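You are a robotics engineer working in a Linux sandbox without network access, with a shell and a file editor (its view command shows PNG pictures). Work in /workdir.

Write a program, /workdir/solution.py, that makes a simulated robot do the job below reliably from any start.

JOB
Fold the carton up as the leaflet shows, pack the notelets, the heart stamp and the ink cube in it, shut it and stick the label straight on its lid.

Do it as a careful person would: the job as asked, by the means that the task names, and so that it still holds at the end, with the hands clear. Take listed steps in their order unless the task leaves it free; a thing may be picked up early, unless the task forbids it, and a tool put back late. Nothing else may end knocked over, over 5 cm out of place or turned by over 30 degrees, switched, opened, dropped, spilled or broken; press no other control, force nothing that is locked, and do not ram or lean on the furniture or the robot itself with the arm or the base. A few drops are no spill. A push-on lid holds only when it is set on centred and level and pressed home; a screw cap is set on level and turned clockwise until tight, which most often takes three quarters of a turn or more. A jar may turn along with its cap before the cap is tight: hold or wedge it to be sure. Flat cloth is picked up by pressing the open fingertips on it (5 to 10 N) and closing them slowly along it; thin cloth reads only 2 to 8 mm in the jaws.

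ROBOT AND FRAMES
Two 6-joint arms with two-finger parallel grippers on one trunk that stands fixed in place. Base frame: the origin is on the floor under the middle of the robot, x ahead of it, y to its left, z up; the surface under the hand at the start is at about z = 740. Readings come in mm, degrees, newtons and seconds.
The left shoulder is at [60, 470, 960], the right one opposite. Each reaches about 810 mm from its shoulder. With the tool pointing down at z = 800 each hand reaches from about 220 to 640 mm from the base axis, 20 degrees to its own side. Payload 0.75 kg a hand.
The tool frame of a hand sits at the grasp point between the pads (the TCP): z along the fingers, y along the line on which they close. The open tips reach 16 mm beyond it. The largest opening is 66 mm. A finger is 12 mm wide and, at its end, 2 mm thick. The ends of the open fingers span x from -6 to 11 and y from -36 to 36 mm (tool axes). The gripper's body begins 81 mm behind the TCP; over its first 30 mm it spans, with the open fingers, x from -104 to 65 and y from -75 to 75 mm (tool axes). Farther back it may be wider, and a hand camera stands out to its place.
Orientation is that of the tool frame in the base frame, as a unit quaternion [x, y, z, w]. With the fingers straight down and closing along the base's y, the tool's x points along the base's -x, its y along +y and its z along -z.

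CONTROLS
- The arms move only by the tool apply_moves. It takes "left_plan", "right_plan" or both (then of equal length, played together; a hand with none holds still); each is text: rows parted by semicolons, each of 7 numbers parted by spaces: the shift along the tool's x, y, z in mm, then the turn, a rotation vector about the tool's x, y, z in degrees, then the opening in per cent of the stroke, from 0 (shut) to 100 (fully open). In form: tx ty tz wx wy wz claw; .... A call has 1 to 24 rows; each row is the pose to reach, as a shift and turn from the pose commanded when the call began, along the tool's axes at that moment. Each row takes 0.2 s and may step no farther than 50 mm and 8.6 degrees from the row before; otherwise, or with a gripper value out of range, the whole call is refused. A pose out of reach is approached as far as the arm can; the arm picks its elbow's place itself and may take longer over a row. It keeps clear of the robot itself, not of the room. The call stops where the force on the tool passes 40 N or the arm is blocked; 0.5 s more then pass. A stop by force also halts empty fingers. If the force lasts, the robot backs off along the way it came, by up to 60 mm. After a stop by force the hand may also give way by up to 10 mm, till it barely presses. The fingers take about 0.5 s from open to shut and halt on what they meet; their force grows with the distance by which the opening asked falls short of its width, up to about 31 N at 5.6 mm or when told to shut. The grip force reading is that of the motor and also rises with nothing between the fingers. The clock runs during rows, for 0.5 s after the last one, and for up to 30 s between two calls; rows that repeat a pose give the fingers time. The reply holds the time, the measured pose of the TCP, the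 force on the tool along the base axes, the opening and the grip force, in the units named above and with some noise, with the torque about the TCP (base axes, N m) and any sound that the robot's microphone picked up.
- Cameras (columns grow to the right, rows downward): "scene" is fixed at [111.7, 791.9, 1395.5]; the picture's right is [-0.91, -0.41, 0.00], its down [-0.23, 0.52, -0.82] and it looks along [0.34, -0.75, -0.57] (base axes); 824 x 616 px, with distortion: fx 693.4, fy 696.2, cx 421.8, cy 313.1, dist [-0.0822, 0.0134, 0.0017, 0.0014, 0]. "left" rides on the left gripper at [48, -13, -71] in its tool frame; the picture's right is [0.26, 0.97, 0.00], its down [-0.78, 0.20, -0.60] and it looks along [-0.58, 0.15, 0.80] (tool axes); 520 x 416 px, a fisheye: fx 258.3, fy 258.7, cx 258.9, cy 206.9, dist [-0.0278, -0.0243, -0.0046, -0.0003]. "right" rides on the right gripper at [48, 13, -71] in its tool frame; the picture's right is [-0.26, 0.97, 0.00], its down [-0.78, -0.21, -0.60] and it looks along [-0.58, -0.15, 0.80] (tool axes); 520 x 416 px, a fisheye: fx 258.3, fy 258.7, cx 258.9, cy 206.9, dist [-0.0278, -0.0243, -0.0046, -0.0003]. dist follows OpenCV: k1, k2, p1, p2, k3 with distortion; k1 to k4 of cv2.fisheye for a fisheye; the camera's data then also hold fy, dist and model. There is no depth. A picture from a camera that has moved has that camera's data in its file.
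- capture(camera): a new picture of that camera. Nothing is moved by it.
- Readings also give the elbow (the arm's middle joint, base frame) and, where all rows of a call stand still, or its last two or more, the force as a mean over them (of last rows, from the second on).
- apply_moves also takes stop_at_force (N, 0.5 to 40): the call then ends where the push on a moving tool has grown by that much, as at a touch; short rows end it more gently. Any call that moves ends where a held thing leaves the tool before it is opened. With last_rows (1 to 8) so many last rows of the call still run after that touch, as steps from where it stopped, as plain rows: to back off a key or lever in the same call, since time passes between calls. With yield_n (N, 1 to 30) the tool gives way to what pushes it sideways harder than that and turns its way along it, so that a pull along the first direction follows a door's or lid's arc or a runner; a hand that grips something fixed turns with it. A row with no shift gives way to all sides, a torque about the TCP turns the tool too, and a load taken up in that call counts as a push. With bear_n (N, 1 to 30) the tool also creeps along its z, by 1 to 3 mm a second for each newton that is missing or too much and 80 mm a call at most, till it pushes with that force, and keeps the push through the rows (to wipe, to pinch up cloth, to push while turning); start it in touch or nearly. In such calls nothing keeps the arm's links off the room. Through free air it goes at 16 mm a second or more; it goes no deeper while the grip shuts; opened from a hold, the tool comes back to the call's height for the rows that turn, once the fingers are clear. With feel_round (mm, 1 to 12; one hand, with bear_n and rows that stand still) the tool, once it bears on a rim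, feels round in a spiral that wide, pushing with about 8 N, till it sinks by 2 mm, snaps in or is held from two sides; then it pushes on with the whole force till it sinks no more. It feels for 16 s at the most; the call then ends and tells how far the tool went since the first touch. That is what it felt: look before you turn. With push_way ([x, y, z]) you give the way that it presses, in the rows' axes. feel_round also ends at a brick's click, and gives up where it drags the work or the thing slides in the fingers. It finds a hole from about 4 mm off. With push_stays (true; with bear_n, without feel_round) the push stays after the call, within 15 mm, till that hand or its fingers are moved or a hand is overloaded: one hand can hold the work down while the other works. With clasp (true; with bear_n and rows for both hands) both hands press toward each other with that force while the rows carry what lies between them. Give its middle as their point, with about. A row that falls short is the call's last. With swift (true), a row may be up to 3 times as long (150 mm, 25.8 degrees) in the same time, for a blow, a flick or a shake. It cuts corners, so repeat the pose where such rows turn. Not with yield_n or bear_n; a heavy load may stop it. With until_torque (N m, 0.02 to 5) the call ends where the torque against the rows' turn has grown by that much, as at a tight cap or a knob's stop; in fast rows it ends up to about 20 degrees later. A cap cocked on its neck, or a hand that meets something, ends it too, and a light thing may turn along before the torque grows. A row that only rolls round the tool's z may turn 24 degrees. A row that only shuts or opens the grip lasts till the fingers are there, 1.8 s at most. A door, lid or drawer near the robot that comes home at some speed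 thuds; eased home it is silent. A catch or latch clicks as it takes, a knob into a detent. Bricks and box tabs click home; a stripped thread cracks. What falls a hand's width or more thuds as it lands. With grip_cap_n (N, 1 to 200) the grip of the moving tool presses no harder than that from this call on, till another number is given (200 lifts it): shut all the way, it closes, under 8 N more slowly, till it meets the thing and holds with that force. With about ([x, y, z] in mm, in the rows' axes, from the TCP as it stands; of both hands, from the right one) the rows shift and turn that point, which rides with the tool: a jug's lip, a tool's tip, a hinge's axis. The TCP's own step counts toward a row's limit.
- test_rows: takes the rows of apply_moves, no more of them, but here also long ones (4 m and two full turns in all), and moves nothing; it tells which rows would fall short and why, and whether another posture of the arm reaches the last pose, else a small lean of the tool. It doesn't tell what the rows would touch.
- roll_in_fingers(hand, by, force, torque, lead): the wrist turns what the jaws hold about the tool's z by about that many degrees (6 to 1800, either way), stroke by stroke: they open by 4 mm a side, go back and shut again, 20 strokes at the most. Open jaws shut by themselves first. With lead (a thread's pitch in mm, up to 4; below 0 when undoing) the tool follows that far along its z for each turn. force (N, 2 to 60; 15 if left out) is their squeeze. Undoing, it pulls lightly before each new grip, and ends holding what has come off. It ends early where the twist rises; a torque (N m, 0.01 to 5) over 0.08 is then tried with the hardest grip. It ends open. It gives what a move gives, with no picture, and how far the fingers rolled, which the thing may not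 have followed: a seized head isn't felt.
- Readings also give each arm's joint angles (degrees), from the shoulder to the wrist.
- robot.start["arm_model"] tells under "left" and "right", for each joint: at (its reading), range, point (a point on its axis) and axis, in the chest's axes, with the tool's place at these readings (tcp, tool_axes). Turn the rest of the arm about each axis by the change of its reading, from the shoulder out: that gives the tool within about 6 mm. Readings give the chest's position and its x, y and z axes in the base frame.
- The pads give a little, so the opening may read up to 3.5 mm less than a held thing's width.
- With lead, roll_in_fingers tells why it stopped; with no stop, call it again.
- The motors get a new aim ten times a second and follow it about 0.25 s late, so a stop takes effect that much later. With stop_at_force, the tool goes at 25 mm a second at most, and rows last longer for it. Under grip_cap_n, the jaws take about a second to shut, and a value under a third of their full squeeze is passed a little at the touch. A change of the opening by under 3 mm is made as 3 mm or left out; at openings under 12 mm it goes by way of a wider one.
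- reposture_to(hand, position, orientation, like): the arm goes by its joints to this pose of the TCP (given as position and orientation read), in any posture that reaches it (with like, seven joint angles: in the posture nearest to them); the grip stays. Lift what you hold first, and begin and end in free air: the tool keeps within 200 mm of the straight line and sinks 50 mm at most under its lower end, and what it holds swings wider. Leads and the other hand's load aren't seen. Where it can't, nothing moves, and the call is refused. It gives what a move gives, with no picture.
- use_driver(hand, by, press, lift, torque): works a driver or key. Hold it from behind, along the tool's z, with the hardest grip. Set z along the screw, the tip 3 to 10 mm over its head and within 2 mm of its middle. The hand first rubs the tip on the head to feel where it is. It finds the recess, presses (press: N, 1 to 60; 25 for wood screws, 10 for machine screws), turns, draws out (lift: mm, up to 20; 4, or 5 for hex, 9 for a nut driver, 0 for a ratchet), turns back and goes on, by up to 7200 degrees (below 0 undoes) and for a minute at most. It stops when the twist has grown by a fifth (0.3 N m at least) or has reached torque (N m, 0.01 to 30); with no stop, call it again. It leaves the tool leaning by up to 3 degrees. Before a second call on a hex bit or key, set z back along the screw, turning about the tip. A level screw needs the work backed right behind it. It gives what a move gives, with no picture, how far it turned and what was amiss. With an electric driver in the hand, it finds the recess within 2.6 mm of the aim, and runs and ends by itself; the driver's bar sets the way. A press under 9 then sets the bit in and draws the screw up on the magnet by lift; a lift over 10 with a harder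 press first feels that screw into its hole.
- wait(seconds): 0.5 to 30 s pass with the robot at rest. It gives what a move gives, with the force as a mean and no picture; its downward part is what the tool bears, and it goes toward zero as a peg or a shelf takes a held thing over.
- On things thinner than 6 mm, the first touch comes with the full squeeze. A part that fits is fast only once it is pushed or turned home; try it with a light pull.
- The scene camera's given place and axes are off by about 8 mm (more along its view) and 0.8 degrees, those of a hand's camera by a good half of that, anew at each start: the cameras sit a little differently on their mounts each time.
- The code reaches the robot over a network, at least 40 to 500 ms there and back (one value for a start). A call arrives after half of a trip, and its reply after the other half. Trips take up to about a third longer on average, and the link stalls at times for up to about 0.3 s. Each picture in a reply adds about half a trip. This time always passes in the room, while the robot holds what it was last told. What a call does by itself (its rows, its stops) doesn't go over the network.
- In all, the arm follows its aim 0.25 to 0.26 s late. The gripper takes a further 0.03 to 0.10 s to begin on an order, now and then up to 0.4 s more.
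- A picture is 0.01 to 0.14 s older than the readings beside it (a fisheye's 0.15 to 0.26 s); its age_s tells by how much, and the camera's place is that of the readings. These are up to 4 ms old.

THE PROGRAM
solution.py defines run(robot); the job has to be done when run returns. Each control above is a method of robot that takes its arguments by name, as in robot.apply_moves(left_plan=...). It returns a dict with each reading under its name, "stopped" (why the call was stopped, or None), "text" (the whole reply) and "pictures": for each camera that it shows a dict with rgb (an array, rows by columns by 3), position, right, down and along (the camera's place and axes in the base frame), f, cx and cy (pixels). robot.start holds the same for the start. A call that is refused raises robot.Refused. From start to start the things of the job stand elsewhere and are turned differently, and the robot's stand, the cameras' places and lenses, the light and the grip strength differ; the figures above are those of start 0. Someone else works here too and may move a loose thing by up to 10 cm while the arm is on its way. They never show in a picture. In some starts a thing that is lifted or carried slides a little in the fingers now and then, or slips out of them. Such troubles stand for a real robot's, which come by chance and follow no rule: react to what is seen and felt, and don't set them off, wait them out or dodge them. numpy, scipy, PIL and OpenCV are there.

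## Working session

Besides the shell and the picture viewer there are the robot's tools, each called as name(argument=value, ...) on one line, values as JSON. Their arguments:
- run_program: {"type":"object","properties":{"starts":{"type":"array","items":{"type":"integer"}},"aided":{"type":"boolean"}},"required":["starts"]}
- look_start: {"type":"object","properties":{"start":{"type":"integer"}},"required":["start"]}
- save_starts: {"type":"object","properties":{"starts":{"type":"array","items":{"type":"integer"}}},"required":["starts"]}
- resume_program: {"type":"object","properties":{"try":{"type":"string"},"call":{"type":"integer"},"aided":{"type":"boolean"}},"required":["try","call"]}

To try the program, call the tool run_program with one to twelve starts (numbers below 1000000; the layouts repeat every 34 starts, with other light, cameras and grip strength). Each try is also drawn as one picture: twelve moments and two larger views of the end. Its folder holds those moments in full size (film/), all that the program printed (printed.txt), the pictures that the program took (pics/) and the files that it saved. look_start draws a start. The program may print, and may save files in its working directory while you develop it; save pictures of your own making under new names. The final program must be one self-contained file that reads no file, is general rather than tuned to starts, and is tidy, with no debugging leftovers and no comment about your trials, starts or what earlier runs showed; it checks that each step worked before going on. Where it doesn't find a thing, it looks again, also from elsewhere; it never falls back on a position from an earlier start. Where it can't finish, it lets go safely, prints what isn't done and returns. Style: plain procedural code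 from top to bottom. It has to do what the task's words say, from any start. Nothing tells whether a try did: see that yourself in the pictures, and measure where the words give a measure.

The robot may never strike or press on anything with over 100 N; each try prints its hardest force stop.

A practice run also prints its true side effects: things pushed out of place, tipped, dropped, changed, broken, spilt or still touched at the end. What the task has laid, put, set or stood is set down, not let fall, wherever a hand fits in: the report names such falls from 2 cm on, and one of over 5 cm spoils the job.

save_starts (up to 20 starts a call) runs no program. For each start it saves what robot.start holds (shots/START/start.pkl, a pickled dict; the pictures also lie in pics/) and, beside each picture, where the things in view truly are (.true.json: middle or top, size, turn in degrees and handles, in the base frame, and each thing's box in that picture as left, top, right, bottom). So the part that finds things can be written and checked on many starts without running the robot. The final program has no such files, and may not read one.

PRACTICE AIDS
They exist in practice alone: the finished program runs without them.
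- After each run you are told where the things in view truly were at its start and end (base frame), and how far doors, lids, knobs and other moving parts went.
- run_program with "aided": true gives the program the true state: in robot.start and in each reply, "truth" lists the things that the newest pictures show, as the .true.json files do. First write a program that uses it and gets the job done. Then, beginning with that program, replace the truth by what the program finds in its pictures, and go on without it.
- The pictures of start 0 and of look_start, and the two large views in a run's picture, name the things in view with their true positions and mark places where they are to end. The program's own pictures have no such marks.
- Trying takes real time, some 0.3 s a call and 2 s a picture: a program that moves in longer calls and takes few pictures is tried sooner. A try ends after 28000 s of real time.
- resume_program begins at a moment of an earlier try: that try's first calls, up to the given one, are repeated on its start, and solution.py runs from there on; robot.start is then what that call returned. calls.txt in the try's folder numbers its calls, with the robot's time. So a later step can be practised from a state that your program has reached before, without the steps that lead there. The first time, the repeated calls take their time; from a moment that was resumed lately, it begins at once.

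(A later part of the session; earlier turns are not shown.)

```bash
cd /workdir/dev; cat geo.py safe.py dbg.py
```

```text
# ---------------------------------------------------------------- the carton's panels

def mirrored(half):
    return half + [(-u, v) for u, v in half[::-1] if u]


# name: (parent, a point of its crease, the way from the crease to its free end, outline), all on the flat blank
PANELS = {
    'base': (None, (0, 0), (1, 0), mirrored([(75.7, -46), (75.7, 46)])),
    'front': ('base', (0, -46), (0, -1), mirrored([(0, -86), (6, -88), (10.5, -92), (12, -95.5), (73.4, -95.5), (73.4, -46)])),
    'back': ('base', (0, 46), (0, 1), mirrored([(73.4, 46), (73.4, 96)])),
    'lid': ('back', (0, 96), (0, 1), mirrored([(67.5, 96), (67.5, 185.5)])),
    'tuck': ('lid', (0, 185.5), (0, 1), mirrored([(63, 185.5), (63, 208), (60, 219), (53, 226), (43, 229)])),
}
for hand, s in SIDE.items():
    for part, parent, u, corners in [
            ('front ear', 'front', 73.4, [(73.4, -93.5), (92, -93.5), (114.5, -79), (114.5, -53), (111, -49), (73.4, -49)]),
            ('back ear', 'back', 73.4, [(73.4, 49), (111, 49), (114.5, 53), (114.5, 79), (92, 93.5), (73.4, 93.5)]),
            ('outer', 'base', 75.7, [(75.7, -46.5), (125.7, -46.5), (125.7, 46.5), (75.7, 46.5)]),
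            ('top', hand + ' outer', 125.7, [(125.7, -44), (130.6, -43.3), (130.6, 43.3), (125.7, 44)]),
            ('inner', hand + ' top', 130.6, [(130.6, -43.3), (179, -41), (179, 41), (130.6, 43.3)]),
            ('wing', 'lid', 67.5, [(67.5, 98), (76, 99), (90, 107), (100, 118), (107, 130), (109.5, 140), (109.5, 164), (67.5, 180)])]:
        PANELS[hand + ' ' + part] = (parent, (s * u, 0), (s, 0), [(s * a, b) for a, b in corners[::s]])


def fold(angles):
    """For each panel, the turn and shift that take it from the flat blank to its place in the carton's frame."""
    poses = {None: (np.eye(3), np.zeros(3))}
    for name, (parent, point, way, _) in PANELS.items():
        R, t = poses[parent]
        r = rot([way[1], -way[0], 0], angles.get(name, 0.0))
        c = np.array([point[0], point[1], CARD / 2])
        poses[name] = (R @ r, t + R @ (c - r @ c))
    return poses


def spread(corners, step=5.0):
    corners = np.array(corners, 'float32')
    low, high = corners.min(0), corners.max(0)
    grid = np.stack(np.meshgrid(*[np.linspace(a, b, int((b - a) / step) + 2) for a, b in zip(low, high)]), -1).reshape(-1, 2)
    inside = [cv2.pointPolygonTest(corners, tuple(p), True) > -0.3 for p in grid.tolist()]
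    return np.c_[grid[inside], np.full(sum(inside), CARD / 2)]


SKIN = {name: spread(panel[3]) for name, panel in PANELS.items()}


@lru_cache(None)
def hand_balls(h, width):
    """Balls (x, y, z, radius) in the tool's axes that fill the hand."""
    balls = []
    for side in (-1, 1):
        for s in (2, 7, 13, 20, 28, 37, 47, 58, 70, 84):
            r, wide = 1.2 + 0.15 * s, s if s < 80 else 45
            for x in np.linspace(-2.5 - 0.22 * wide + r, 8 + 0.3 * wide - r, 3):
                balls.append((x, side * (width / 2 + r), 16.5 - s, r))
        balls += [(x, side * y, -97, 16) for x in (-14, 14) for y in (12, 36, 60)]
    balls += [(0, 0, z, 32) for z in (-112, -140, -170, -200)]
    balls += [(54, 14 * SIDE[h], -78, 11), (-50, 0, -127, 18), (-82, 0, -122, 28)]
    return np.array(balls)

# ---------------------------------------------------------------- moving through free air

def body(h, q, grip):
    """Balls that fill the hand and the forearm, in the base frame."""
    p, R, _, joints = forward(h, q + S['offset'][h], True)
    balls = hand_balls(h, round(grip * 0.66))
    arm = [np.r_[joints[4] + (joints[2] - joints[4]) * k, 36] for k in np.linspace(0, 1, 8)]
    return np.vstack([np.c_[balls[:, :3] @ R.T + p, balls[:, 3]], arm])


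def surroundings(skip=()):
    """Points on the carton and on the things round it."""
    origin, M = frame(S['place'])
    poses = fold(S['angles'])
    points = [(SKIN[name] @ poses[name][0].T + poses[name][1]) @ M.T + origin for name in PANELS if name not in skip]
    return cKDTree(np.vstack(points + list(S['things'].values())))


def room(h, q, grip, tree):
    """How far the hand in this posture is from the nearest thing."""
    balls, others = body(h, q, grip), body(OTHER[h], S['joints'][OTHER[h]], S['grip'][OTHER[h]])
    centres, radii = balls[:, :3], balls[:, 3]
    stand = np.hypot(np.maximum(centres[:, 0] - 180, 0), np.maximum(centres[:, 2] - 833, 0))
    gaps = np.minimum.reduce([tree.query(centres)[0], stand, centres[:, 2] - TABLE, (cdist(centres, others[:, :3]) - others[:, 3]).min(1)])
    return (gaps - radii).min()


def posture(h, p, R):
    """The joint angles of the usual posture for a pose, or None if it is out of reach."""
    m = S['model'][h]
    d = p - 200 * R[:, 2] - m['point'][1]
    seed = np.array([abs(np.degrees(np.arctan2(d[1], d[0]))), 30, 80, 0, 60, 0.0])
    seed[5] = to_vec(forward(h, seed)[1].T @ R)[2] * np.sign(m['axis'][5] @ m['axes'][:, 2])
    q, miss = inverse(h, p, R, seed)
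    if q[4] < 0:
        q += [0, 0, 0, 180, -2 * q[4], 180]
    q[3:] = (q[3:] + 180) % 360 - 180
    q -= S['offset'][h]
    return q if miss < 1 and margin(h, q) > 1.5 else None


def swing(h, stops):
    """Joint angles, one set to a row, through the given ones."""
    rows = []
    for a, b in zip(stops, stops[1:]):
        (p0, R0), (p1, R1) = forward(h, a), forward(h, b)
        n = int(max(abs(b - a).max() / 7.5, np.linalg.norm(p1 - p0) / 42, np.linalg.norm(to_vec(R0.T @ R1)) / 7.5)) + 1
        rows += [a + (b - a) * t for t in np.arange(1, n + 1) / n]
    return rows


def travel(h, pose):
    """Take a hand to a pose by the shortest of several ways that keeps clear of things."""
    start, goal = S['joints'][h], posture(h, *pose[:2])
    if goal is None:
        raise Failed('the %s hand does not reach %s' % (h, np.round(pose[0])))
    grip = pose[2] if len(pose) > 2 else S['grip'][h]
    tree = surroundings()
    vias = []
    for q in (start, goal):
        p, R = forward(h, q + S['offset'][h])
        shifts = [[0, 0, 45], [0, 0, 100], [0, 0, 160], -50 * R[:, 2], [-25, -SIDE[h] * 70, 60], [-50, -SIDE[h] * 110, 130]]
        vias.append([[]] + [[v] for v in (posture(h, p + shift, R) for shift in shifts) if v is not None])
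    ways = sorted((swing(h, [start] + a + b + [goal]) for a in vias[0] for b in vias[1]), key=len)
    first, last = room(h, start, S['grip'][h], tree), room(h, goal, grip, tree)
    best = (-np.inf, None)
    for way in ways:
        spare = np.inf
        for i, q in enumerate(way):
            wanted = min(18, first + 3 * i, last + 3 * (len(way) - 1 - i))
            spare = min(spare, room(h, q, grip if i > 1 else S['grip'][h], tree) - wanted)
            if spare <= best[0]:
                break
        else:
            best = (spare, way)
        if best[0] > -2:
            break
    if best[0] < -4 or last < 4: print('   TRAVEL', h, 'spare %.0f first %.0f last %.0f' % (best[0], first, last))
    follow({h: [forward(h, q + S['offset'][h]) + (grip if i else S['grip'][h],) for i, q in enumerate(best[1] + [goal])]}, rest=0)
    (p, R), (p0, R0) = aim(h), now(h)
    if h in S['adrift'] or np.linalg.norm(p + R @ TIP - p0 - R0 @ TIP) > 25:
        S['adrift'].discard(h)
        S['reply'] = S['robot'].reposture_to(hand=h, position=list(S['command'][h][0]), like=S['reply'][h + '_joint angles'],
                                             orientation=list(Rot.from_matrix(S['command'][h][1]).as_quat()))

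# ---------------------------------------------------------------- development aids
import pickle, os, copy
np.set_printoptions(precision=1, suppress=True, linewidth=220)
MOCK = False;TOLD={}
SHORT = {'front wall':'F','back wall':'B','lid':'lid','tuck flap':'tuck'}
for _n,_s in (('left','L'),('right','R')):
    for _k,_v in {'front ear':'fe','back ear':'be','outer wall':'out','wall top':'top','inner wall':'in','lid wing':'wing'}.items(): SHORT[f'{_n} {_k}']=_s+_v
def true_place(truth):
    T={t['name']:t for t in truth}
    K={'carton':(0,0),'carton front wall':(0,-46),'carton back wall':(0,46),'carton left outer wall':(-75.7,0),'carton right outer wall':(75.7,0)}
    if all(abs(t['now'])<1 for t in truth if 'now' in t):
        K.update({'carton lid':(0,96),'carton tuck flap':(0,185.5)})
        for s,n in((1,'right'),(-1,'left')):
            for k,(u,v) in {'back ear':(73.4,71.4),'front ear':(73.4,-71.4),'inner wall':(130.6,0),'wall top':(125.7,0),'lid wing':(67.5,140)}.items(): K[f'carton {n} {k}']=(s*u,v)
    N=[n for n in T if n in K]
    if 'carton' not in T: return None
    if len(N)<3: return np.r_[T['carton']['centre'][:2],T['carton']['yaw']]
    A=np.array([K[n] for n in N],float);B=np.array([T[n].get('pivot',T[n]['centre'])[:2] for n in N])
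    a=(A-A.mean(0))@[1,1j];b=(B-B.mean(0))@[1,1j];yaw=np.angle((b*a.conj()).sum())
    yaw=np.radians(T['carton']['yaw']+np.clip((np.degrees(yaw)-T['carton']['yaw']+180)%360-180,-.5,.5))
    c=B.mean(0)@[1,1j]-np.exp(1j*yaw)*(A.mean(0)@[1,1j])
    return np.array([c.real,c.imag,np.degrees(yaw)])
class Spy:
    def __init__(s,robot): s.r=robot;s.start=robot.start;s.Refused=robot.Refused;s.n=0;s.truth=robot.start.get('truth');s.log=[]
    def __getattr__(s,name):
        f=getattr(s.r,name)
        def g(**kw):
            r=f(**kw);s.n+=1;s.truth=r.get('truth')
            s.log.append((s.n,name,kw,{k:v for k,v in r.items() if k not in('pictures','text')}))
            for k in r:
                if not k.startswith(('left_','right_','chest','left joints','right joints')) and k not in('stopped','text','time','truth','pictures','taken','stops so far'): print('   NOTE',s.n,k,r[k])
            return r
        return g
def tell(tag=''):
    t=S['robot'].truth or []
    s=' '.join('%s=%.0f'%(SHORT[x['name'][7:]],x['now']) for x in sorted(t,key=lambda x:x['name']) if 'now' in x and x['name'][7:] in SHORT and abs(x['now']-TOLD.get(x['name'],0))>=2 and [TOLD.update({x['name']:x['now']})])
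    c=[x for x in t if x['name']=='carton']
    c='%s %.0f t%s'%(np.array(c[0]['centre']).astype(int),c[0]['yaw'],c[0]['tilt']) if c else ''
    o,M=frame(S['place']) if 'place' in S else (np.zeros(3),np.eye(3));hs=''
    for h in HANDS:
        p,R=now(h);pa,Ra=aim(h);tip=M.T@(p+R@TIP-o)
        if abs(read_joints(h)-S['joints'][h]).max()>4: hs+=' JOINTS %s %s'%(read_joints(h).round(),S['joints'][h].round())
        if tip[2]<100: hs+=' %s%s e%s w%.0f'%(h[0].upper(),tip,M.T@(p+R@TIP-pa-Ra@TIP),S['reply'][h+'_width'])
    print('[%d] %s | %s | %s |%s'%(S['robot'].n,tag,s,c,hs));mark(S['robot'].n,True)
def snap(cam='scene'):
    return S['robot'].capture(camera=cam)['pictures'][cam]
def mark(name,quiet=False):
    st={k:v for k,v in S.items() if k not in('robot','reply')};st['n']=S['robot'].n
    st['reply']={k:v for k,v in S['reply'].items() if k!='pictures'}
    pickle.dump(st,open(f'mark_{name}.pkl','wb'))
    if not quiet: print('MARK',name,'call',S['robot'].n)
def restore(robot,run,name):
    st=pickle.load(open(f'/workdir/runs/{run}/mark_{name}.pkl','rb'))
    S.update(st);S['robot']=Spy(robot);S['robot'].n=st['n'];S.setdefault('things',{});S.setdefault('adrift',set());true_things(int(run.split('start')[1]))
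def at(u,v,z,R,g=None,point=TIP):
    """tool pose with its point at (u,v,z) of the carton frame; R in carton axes"""
    o,M=frame(S['place']);R=M@R
    return (o+M@np.array([u,v,z],float)-R@point,R)+(() if g is None else (g,))
def lean(du,dv,y=(-1,0,0)):
    """fingers pointing down, the hand leaning by du degrees toward +u and dv toward +v"""
    return axes([-np.tan(np.radians(du)),-np.tan(np.radians(dv)),-1],y)
def local(h,point=TIP):
    o,M=frame(S['place']);p,R=now(h);return M.T@(p+R@point-o)
def vec(u,v,z): return frame(S['place'])[1]@np.array([u,v,z],float)
def retrue():
    p=true_place(S['robot'].truth)
    if p is not None: S['place']=p+S.get('bias',0)
def ang(name):
    for x in S['robot'].truth:
        if 'now' in x and SHORT.get(x['name'][7:])==name: return x['now']
    return np.nan
def quickcal(robot):
    begin(Spy(robot))
    S['place']=place=true_place(robot.start['truth'])
    pics=[]
    for h in HANDS:
        s=SIDE[h]
        if h=='left': go(OTHER[h],([300,s*330,1000],DOWN),step=45)
        for u,v,z,az,tilt,yaw in [(10,-10,110,0,10,0),(40,0,60,30,25,55),(30,0,60,-20,30,-50),(20,-10,60,60,35,10)]:
            l=np.array([-s*np.cos(np.radians(az)),np.sin(np.radians(az)),0])
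            R=rot(np.cross([0,0,-1],l),tilt)@rot('z',90+s*yaw)@DOWN
            try: go(h,at(s*u,v,z,R),step=40,turn=8,rest=3)
            except Failed as e: print(e);continue
            pic=look(h)
            if MOCK: continue
            if track_blank(pic,place): pics.append(pic)
            else: print('lost')
        go(h,at(s*150,0,150,rot('z',90)@DOWN) if h=='right' else ([300,-s*300,1000],DOWN),step=40,turn=8)
    S['bias']=calibrate(pics,place,5)-place;retrue()
    mark('cal')
def clear(h,pose,tag,skip=()):
    if not MOCK: return
    if 'check' not in globals(): exec(open('/workdir/dev/view.py').read(),globals())
    S['last']={k:S['joints'][k] for k in HANDS}
    o=OTHER[h];check(tag,{h:(pose[0],pose[1],pose[2] if len(pose)>2 else S['grip'][h]),o:aim(o)+(S['grip'][o],)},S['angles'],skip=list(skip)+['base'])
LONG={v:k.replace(' wall top',' top').replace(' lid wing',' wing').replace(' wall','').replace(' flap','') for k,v in SHORT.items()}
def trueangles(**guess):
    S['angles'].update({LONG[k]:v for k,v in guess.items()})
    if not MOCK:
        for x in S['robot'].truth:
            if 'now' in x and x['name'][7:] in SHORT: S['angles'][LONG[SHORT[x['name'][7:]]]]=x['now']
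        retrue()
def angs(*names):
    return ' '.join('%s=%.1f'%(n,ang(n)) for n in names)
def resync(robot):
    """after a resume from a call without a mark"""
    S['reply']=robot.start
    for h in HANDS:
        S['joints'][h]=read_joints(h);S['lead'][h]=np.zeros(6);S['grip'][h]=min(100,robot.start[h+'_width']/.66)
def seen(tag,cams=('left','right','scene'),parked=True):
    """pictures for the tracker, with all the truth"""
    if parked: [travel(h,park(h)) for h in HANDS];wait(.5)
    T={};pics=[]
    for c in cams:
        if c=='scene': snap()
        else: pics.append({k:v for k,v in look(c).items() if k not in('pink','light')})
        T.update({t['name']:t for t in S['robot'].truth})
    S['robot'].truth=list(T.values());trueangles()
    if not MOCK: pickle.dump(dict(pics=pics,truth=T,place=S['place'],angles=S['angles']),open('seen_%s.pkl'%tag,'wb'))
    tell(tag)

def box_points(c,size,yaw,step=12):
    g=np.stack(np.meshgrid(*[np.linspace(-a/2,a/2,int(a/step)+2) for a in size]),-1).reshape(-1,3)
    g=g[(abs(g)>=np.array(size)/2-1e-6).any(1)]
    return g@rot('z',yaw).T+c
def true_things(n):
    T=pickle.load(open('/workdir/dev/truth.pkl','rb'))[n%34]
    l=T['label'];c=np.r_[l['centre'][:2],TABLE+38]+48*rot('z',l['yaw']+90)[:,0]
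    S['things']['feeder']=box_points(c,(120,118,76),l['yaw']);S['things']['label']=box_points(np.array(l['centre']),(48,70,1),l['yaw'])
    for k in('notelets','heart stamp','ink cube'): S['things'][k]=box_points(np.array(T[k]['centre']),T[k]['size'],T[k]['yaw'])
def fake(robot,run,name):
    """mock stand-in for a resume"""
    restore(robot,run,name);globals()['retrue']=lambda:0
    for h in HANDS:
        p,R=forward(h,S['joints'][h]);S['command'][h]=(p,R);S['trim'][h]*=0
        robot.state[h+'_position']=list(p);robot.state[h+'_orientation']=list(Rot.from_matrix(R).as_quat());robot.state[h+'_joint angles']=list(np.insert(S['joints'][h],2,0))
    S['reply']=robot.state
def resume(robot,run,name): (fake if MOCK else restore)(robot,run,name)
def must(ok):
    if not MOCK and not ok: raise SystemExit
```

```bash
cd /workdir/dev; cat prim.py
```

```text
def tilt(du, dv, az):
    """Tool axes in the carton's frame: the hand leans du degrees toward +u and dv toward +v; its camera is on the side az."""
    z = unit([-np.tan(np.radians(du)), -np.tan(np.radians(dv)), -1])
    return axes(z, np.cross(z, [np.cos(np.radians(az)), np.sin(np.radians(az)), 0]))
def own(h): return 0 if h=='right' else 180
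def pad(R,way,width=66):
    """the tip of the pad of the finger that lies on this side"""
    return TIP+[0,np.sign(R[:,1]@way)*width/2,0]
def wait(t): S['reply']=S['robot'].wait(seconds=t)
def back(pose,d,up=0): return (pose[0]-d*pose[1][:,2]+[0,0,up],)+tuple(pose[1:])
def park(h): return at(SIDE[h]*190,0,150,tilt(SIDE[h]*10,0,own(h)),100)
def hold(h,u,v,R,g=0,F=22,high=110):
    travel(h,at(u,v,high,R,g));go(h,at(u,v,12,R),step=30,rest=0);go(h,at(u,v,4,R),step=4,rest=0)
    press(h,[0,0,-F],shares=(.25,.5,.75,1))
def unhold(h,high=110):
    press(h,[0,0,2]);p,R=now(h);follow({h:[(p+[0,0,z],R,S['grip'][h]) for z in (5,12,30,60,90,high)]},rest=0)
def pinch(h,edge,n,D,gam,names,az,gap=5,F=18,turn=7,stay=3):
    n=np.r_[unit(n),0];ax=np.cross([0,0,1],n)      # turning about ax leans the hand inward
    R=axes([0,0,-1],n);R=rot(ax,-1.6)@(R if R[:,0]@rot('z',az)[:,0]>0 else axes([0,0,-1],-n))
    OUT=pad(R,-n);e=np.r_[edge,0]-gap*n
    travel(h,at(e[0],e[1],90,R,100,OUT));go(h,at(e[0],e[1],7,R,100,OUT),step=30,rest=0)
    go(h,at(e[0],e[1],0,R,100,OUT),step=3.6,push={h:([0,0,-F/2],TIP)},rest=0)
    def st(tag):
        w=S['reply'][h+'_width'];retrue()
        print(tag,'out',local(h,pad(R,-n,w)),'in',local(h,pad(R,n,w)),'w %.1f gf %.1f'%(w,S['reply'][h+'_grip_force']),[round(ang(k),1) for k in names])
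    press(h,[0,0,-F],pad(R,n,24),(.75,1))
    send({h:[S['command'][h]+(42/.66,)]*5},grip_cap_n=11);st('closed')
    w=S['reply'][h+'_width'] if not MOCK else 55
    IN=pad(R,n,w+1);S['joints'][h]=read_joints(h);p=local(h,IN)
    if not MOCK: R=frame(S['place'])[1].T@now(h)[1]
    else: p=np.r_[edge,1]+n*w
    N=int(np.ceil(gam/turn));path=[at(*p,rot(ax,gam*(i+1)/N)@R,42/.66,pad(R,n,w+1-3*((i+1)/N)**2)) for i in range(N)]
    follow({h:path},push={h:([0,0,-F],IN)},rest=0);st('roll')
    wait(stay)
    Re=rot(ax,gam)@R;w=S['reply'][h+'_width']
    go(h,at(*(p+[0,0,4]),Re,min(100,(w+3)/.66),IN),at(*(p+[0,0,8]),Re,100,IN),at(*(p+[0,0,50]),Re,100,IN),at(*(p+[0,0,90]),R,100,IN),turn=7,rest=0,grip_cap_n=200)
    retrue();tell('pinched')
def clamped(name,angles,point,lam,flip,width=0):
    """Pose with the outer pad's tip on the panel's outer face at a point of the flat blank."""
    R,t=fold(angles)[name]
    Rt=R@axes(-rot('z',lam)@np.r_[PANELS[name][2],0],[0,0,flip])
    return at(*(R@np.r_[point,0]+t),Rt,width/.66,TIP-[0,flip*max(width,CARD)/2,0])
def drive(h,name,keys,marks,point,flip,width=0,turn=6,**kw):
    """marks: rows of the hinges' angles and, last, the hand's slant in the panel's plane"""
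    marks=np.array(marks,float);path=[]
    for a,b in zip(marks,marks[1:]):
        n=int(np.linalg.norm(b-a)/turn)+1
        for t in np.arange(1,n+1)/n:
            m=a+t*(b-a);S['angles'].update(zip(keys,m));path.append(clamped(name,S['angles'],point,m[-1],flip,width))
        if MOCK: clear(h,path[-1],'%s %s'%(name,b),[name])
    follow({h:path},**kw)

def drag(h,goal,u=0,v=0,F=10,du=12):
    s=SIDE[h];R=tilt(s*du,0,own(h))
    travel(h,at(u,v,90,R,100));go(h,at(u,v,9,R),step=30,rest=0);go(h,at(u,v,1.5,R),step=4,rest=0)
    press(h,[0,0,-F],shares=(.5,1))
    a=np.array(S['place']);goal=np.array(goal,float);p0,R0=now(h);o0,M0=frame(a)
    n=int(max(np.linalg.norm((goal-a)[:2])/10,abs(goal-a)[2]/3))+2;path=[]
    for t in np.arange(1,n+1)/n:
        o,M=frame(a+t*(goal-a));path.append((o+M@M0.T@(p0-o0),M@M0.T@R0,100))
    way=np.r_[unit((goal-a)[:2]+1e-9),0]
    follow({h:path},push={h:(.3*F*way+[0,0,-F],TIP)})
    unhold(h,90)
    if MOCK: S['place']=goal;globals()['retrue']=lambda:0
    retrue();tell('dragged')
def choose(name,angles,G,lam,az):
    return 1 if (frame(S['place'])[1].T@clamped(name,angles,G,lam,1)[1])[:,0]@rot('z',az)[:,0]>0 else -1
def wall(h,w):
    s=SIDE[h];name={1:'back',-1:'front'}[w];ear='%s %s ear'%(h,name);k={1:'B',-1:'F'}[w];ke=h[0].upper()+name[0]+'e'
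    for i in range(3):
        pinch(h,(s*114.5,w*66),(-s,0),53,33 if w<0 else 30,[k,ke],-90)
        if MOCK or not ang(ke)<8: break
    snap(h)
    trueangles(**{ke:21})
    G=(s*(99 if w>0 else 93),w*71);L=s*w;lam=L*(20 if w>0 else 10)
    A=S['angles'];A[ear]=55;flip=choose(ear,A,G,lam,-90)
    B=clamped(ear,A,G,lam,flip,40);R=frame(S['place'])[1].T@B[1];P=TIP-[0,flip*20,0]
    travel(h,at(s*125,w*72,90,R,40/.66,P))
    hold(OTHER[h],-s*58,-w*22,tilt(-s*50,0,own(OTHER[h])))
    go(h,at(s*122,w*72,4.5,R,None,P),step=25,rest=0)
    go(h,at(s*106,w*72,4,R,None,P),B,step=6,rest=0)
    follow({h:[clamped(ear,A,G,lam,flip,x) for x in (32,24,16,8,0)]},grip_cap_n=14,rest=3);tell('shut')
    M=[(0,55,lam),(50,45,L*42),(85,15,L*60),(104,0,L*60)] if w>0 else [(0,55,lam),(60,42,L*35),(90,10,L*62),(124,-5,L*62)]
    drive(h,ear,[name,ear],M[:3],G,flip,rest=0);drive(h,ear,[name,ear],M[2:],G,flip,rest=0,grip_cap_n=200);snap(h);snap()
    wait(6);tell('held')
    drive(h,ear,[name,ear],[M[-1],(62,0,L*56) if w>0 else (82,0,L*75)],G,flip)
    p,R=aim(h);go(h,(p,R,40),rest=2,grip_cap_n=200);go(h,back((p,R),90),rest=0)
    unhold(OTHER[h]);trueangles(**{k:62,ke:8});tell('free')
def ear(h,w):
    s=SIDE[h];name={1:'back',-1:'front'}[w];ear='%s %s ear'%(h,name);ke=h[0].upper()+name[0]+'e'
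    A=S['angles'];rest=A[name];G=(s*(101 if w>0 else 97),w*69);lam=s*w*(58 if w>0 else 85);a=63 if w>0 else 80;e=A.get(ear,0)
    A[name]=a;flip=choose(ear,A,G,lam,own(h) if w>0 else 180-own(h))
    p,R,_=clamped(ear,A,G,lam,flip);p=p+vec(0,w*6,0)
    travel(h,back((p,R,55),70));go(h,(p,R),step=15,rest=0)
    go(h,clamped(ear,A,G,lam,flip),step=3,rest=4,grip_cap_n=14);tell('shut')
    drive(h,ear,[name,ear],[(a,e,lam),(a,120,lam)],G,flip,rest=0,turn=8);snap(h)
    wait(5);tell('held')
    drive(h,ear,[name,ear],[(a,120,lam),(a,82,lam)],G,flip,turn=8)
    p,R=aim(h);go(h,(p,R,30),rest=2,grip_cap_n=200);go(h,back((p,R),80),rest=0)
    A[name]=rest;trueangles(**{ke:70});tell('free')
def side_up(h):
    s=SIDE[h];c=h[0].upper();keys=[h+' outer',h+' top',h+' inner'];A=S['angles']
    for i in range(3):
        pinch(h,(s*181,6),(-s,0),53,28,[c+'top',c+'in'],-90)
        if MOCK or not ang(c+'in')+ang(c+'top')<8: break
    trueangles();G=(s*160,0);A.update(zip(keys,(0,27,27)));flip=choose(keys[2],A,G,0,-90)
    B=clamped(keys[2],A,G,0,flip,40);R=frame(S['place'])[1].T@B[1];P=TIP-[0,flip*20,0]
    travel(h,at(s*185,0,90,R,40/.66,P))
    hold(OTHER[h],-s*15,0,tilt(-s*36,0,own(h)))
    go(h,at(s*185,0,4,R,None,P),step=25,rest=0)
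    go(h,at(s*170,0,3.5,R,None,P),B,step=6,rest=0)
    follow({h:[clamped(keys[2],A,G,0,flip,x) for x in (32,24,16,8,0)]},grip_cap_n=14,rest=3);tell('shut')
    drive(h,keys[2],keys,[(0,27,27,0),(60,15,15,0),(93,1,1,0)],G,flip,rest=0);snap(h);snap()
    wait(5);tell('held')
    drive(h,keys[2],keys,[(93,1,1,0),(62,5,5,0)],G,flip)
    p,R=aim(h);go(h,(p,R,30),rest=2,grip_cap_n=200);go(h,back((p,R),45),rest=0)
    trueangles(**{c+'out':53,c+'top':8,c+'in':8});tell('free')
def peg(h,outer,inner,beta,w,ell=28,off=0):
    """leading tip on the inner wall's outer face"""
    s=SIDE[h];A=S['angles'];A.update({h+' outer':outer,h+' top':inner/2,h+' inner':inner/2})
    R,t=fold(A)[h+' inner'];Rt=tilt(s*beta,-8,-90)
    return at(*(R@[s*(130.6+ell),0,-off]+t),Rt,w/.66,pad(Rt,[-s,0,0],w+np.interp(outer+inner,[150,190],[4,0])))
def roll(h):
    s=SIDE[h];c=h[0].upper();A=S['angles'];o=A[h+' outer'];i=A[h+' top']+A[h+' inner']
    a=peg(h,o,i,32,38,off=12)
    go(h,back(a,45),a,step=15,rest=0)
    M=np.array([(o,i,32,38,28),(88,40,25,38,27),(90,90,22,35,26),(90,120,18,31,28),(90,150,10,20,32),(90,172,2,10,33)],float)
    for a,b in zip(M,M[1:]):
        path=[peg(h,*(a+t*(b-a))) for t in np.arange(1,7)/6]
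        if MOCK: clear(h,path[-1],'peg',[])
        follow({h:path},rest=0);tell('peg %s'%b);snap(h)
    R=tilt(0,-8,-90)
    go(h,at(s*73.3,0,17,R,0),rest=4);tell('shut');snap(h);snap()
def ear_top(h,name,a,d=35):
    A=dict(S['angles']);A[name]=a;R,t=fold(A)['%s %s ear'%(h,name)]
    return R@[SIDE[h]*(73.4+d),(1 if name=='back' else -1)*(93.5-(d-18.6)*.647),.75]+t
def brace(h,F=6):
    s=SIDE[h];A=S['angles'];R=tilt(s*18,0,own(h));f,b=A['front'],A['back'];path=[]
    for a in np.linspace(min(f,b),93,10):
        pf,pb=ear_top(h,'front',max(a,f)),ear_top(h,'back',max(a,b));w=min(66,pb[1]-pf[1]-2)
        c=(pf+pb)/2
        if a<f: c=pb-[0,w/2+1,0]
        if a<b: c=pf+[0,w/2+1,0]
        path.append(at(*(c+[0,0,1.5]),R,w/.66))
    travel(h,back(path[0],0,60));go(h,back(path[0],0,8),step=20,rest=1);settle(h);tell('over');snap(h)
    follow({h:[back(path[0],0,4),path[0]]},push={h:([0,0,-F/2],TIP)});tell('on')
    for i in (1,4,7):
        follow({h:path[i:i+3]},push={h:([0,0,-F],TIP)},rest=0);tell('pull')
    A['front']=A['back']=92
    snap(h)
    if MOCK: clear(h,path[-1],'brace')

def hold_ear(h,w,F=6):
    s=SIDE[h];name={1:'back',-1:'front'}[w];ear='%s %s ear'%(h,name)
    A=S['angles'];G=(s*(101 if w>0 else 97),w*69);lam=s*w*(60 if w>0 else 80);a=A[name];e=A[ear]
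    flip=choose(ear,A,G,lam,-90)
    p,R,_=clamped(ear,A,G,lam,flip)
    travel(h,back((p,R,40),70));go(h,(p,R),step=15,rest=0)
    go(h,(p,R,0),rest=3,grip_cap_n=200);tell('shut')
    drive(h,ear,[name,ear],[(a,e,lam),(86,e,lam)],G,flip,rest=0)
    press(h,[0,0,-F]);tell('upright')
def roll(h):
    s=SIDE[h];c=h[0].upper();A=S['angles']
    a=peg(h,35,14,32,38,off=14)
    go(h,back(a,30,30),a,step=15,rest=0);snap(h);tell('under')
    M=np.array([(35,14,32,38,28),(60,16,30,38,28),(88,40,25,38,28),(90,90,22,39,30),(90,120,18,36,33),(90,145,12,26,36),(90,165,6,14,36)],float)
    for a,b in zip(M,M[1:]):
        path=[peg(h,*(a+t*(b-a))) for t in np.arange(1,7)/6]
        if MOCK: clear(h,path[-1],'peg',[])
        follow({h:path},rest=0);tell('peg %s'%b[:2])
        if b[1] in(16,90): snap(h)
    R=tilt(0,-8,-90)
    go(h,at(s*73,0,17,R,0),rest=4);tell('shut');snap(h)

def push_front(h,F=8):
    s=SIDE[h];R=tilt(s*35,-10,own(OTHER[h]))
    travel(h,at(s*60,-85,110,R,0));go(h,at(s*25,-84,38,R),step=20,rest=0)
    clear(h,aim(h),'before push')
    go(h,at(s*25,-64,38,R),step=6,rest=0);tell('push')
    go(h,at(s*25,-52,38,R),step=4,rest=0,push={h:(vec(0,F/2,0),TIP)});tell('push')
    clear(h,aim(h),'pushed')
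    go(h,at(s*25,-52,38,R),step=4,rest=2,push={h:(vec(0,F,0),TIP)});tell('push')

def let_go(h,d=70,w=30):
    p,R=now(h);S['joints'][h]=read_joints(h);go(h,(p,R,w),rest=2,grip_cap_n=200);go(h,back((p,R),d),rest=0)
def upright(h,w,goals):
    s=SIDE[h];name={1:'back',-1:'front'}[w];ear='%s %s ear'%(h,name)
    A=S['angles'];G=(s*(101 if w>0 else 99),w*69);lam=s*w*(60 if w>0 else 85);a=A[name];e=A[ear]
    flip=choose(ear,A,G,lam,-90 if w>0 else 90)
    p,R,_=clamped(ear,A,G,lam,flip)
    travel(h,back((p,R,40),70));go(h,(p,R),step=15,rest=0);clear(h,aim(h),'at ear')
    go(h,(p,R,0),rest=3,grip_cap_n=200);snap(h);tell('shut')
    for g in goals:
        drive(h,ear,[name,ear],[(a,e,lam),(g,e,lam)],G,flip,rest=1,turn=4);a=g;tell('to %d'%g);print(angs('F','B'),S['reply'][h+'_moment'])

def on_wall(name,a,u,hh,R,off=2.5,g=0):
    w=1 if name=='back' else -1
    Rw,t=fold({name:a})[name]
    return at(*(Rw@[u,w*(46+hh),-off]+t),R,g),frame(S['place'])[1]@Rw[:,2]
def overbend(h,w,goals,u=-55,hh=38):
    s=SIDE[h];name={1:'back',-1:'front'}[w];k=name[0].upper();A=S['angles'];a=A[name]
    def Rof(a): return tilt(s*np.interp(a,[60,150],[45,25]),np.interp(a,[60,150],[30,5]),own(OTHER[h])) if w>0 else tilt(s*15,-np.interp(a,[70,150],[15,12]),own(h))
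    p=on_wall(name,a-18,u,hh,Rof(a))[0]
    travel(h,back(p,90,20));go(h,back(p,60),p,step=15,rest=0);clear(h,p,'behind');snap(h);tell('behind')
    last=a-18
    for g,F in goals:
        path=[on_wall(name,x,u,hh,Rof(x))[0] for x in np.linspace(last,g,int((g-last)/6)+2)[1:]];last=g
        A[name]=g
        follow({h:path},push={h:(F*on_wall(name,g,u,hh,Rof(g))[1],TIP)},rest=1);clear(h,path[-1],'at %d'%g);snap(h);tell('to %d %d N'%(g,F));print(angs(k,'lid'))
    wait(4);tell('held');snap()
    follow({h:[on_wall(name,x,u,hh,Rof(x))[0] for x in np.linspace(last,66,12)[1:]]},rest=0);A[name]=88
    go(h,back(aim(h),70,20),rest=0);snap(h);tell('free');print(angs(k,'lid'))
```

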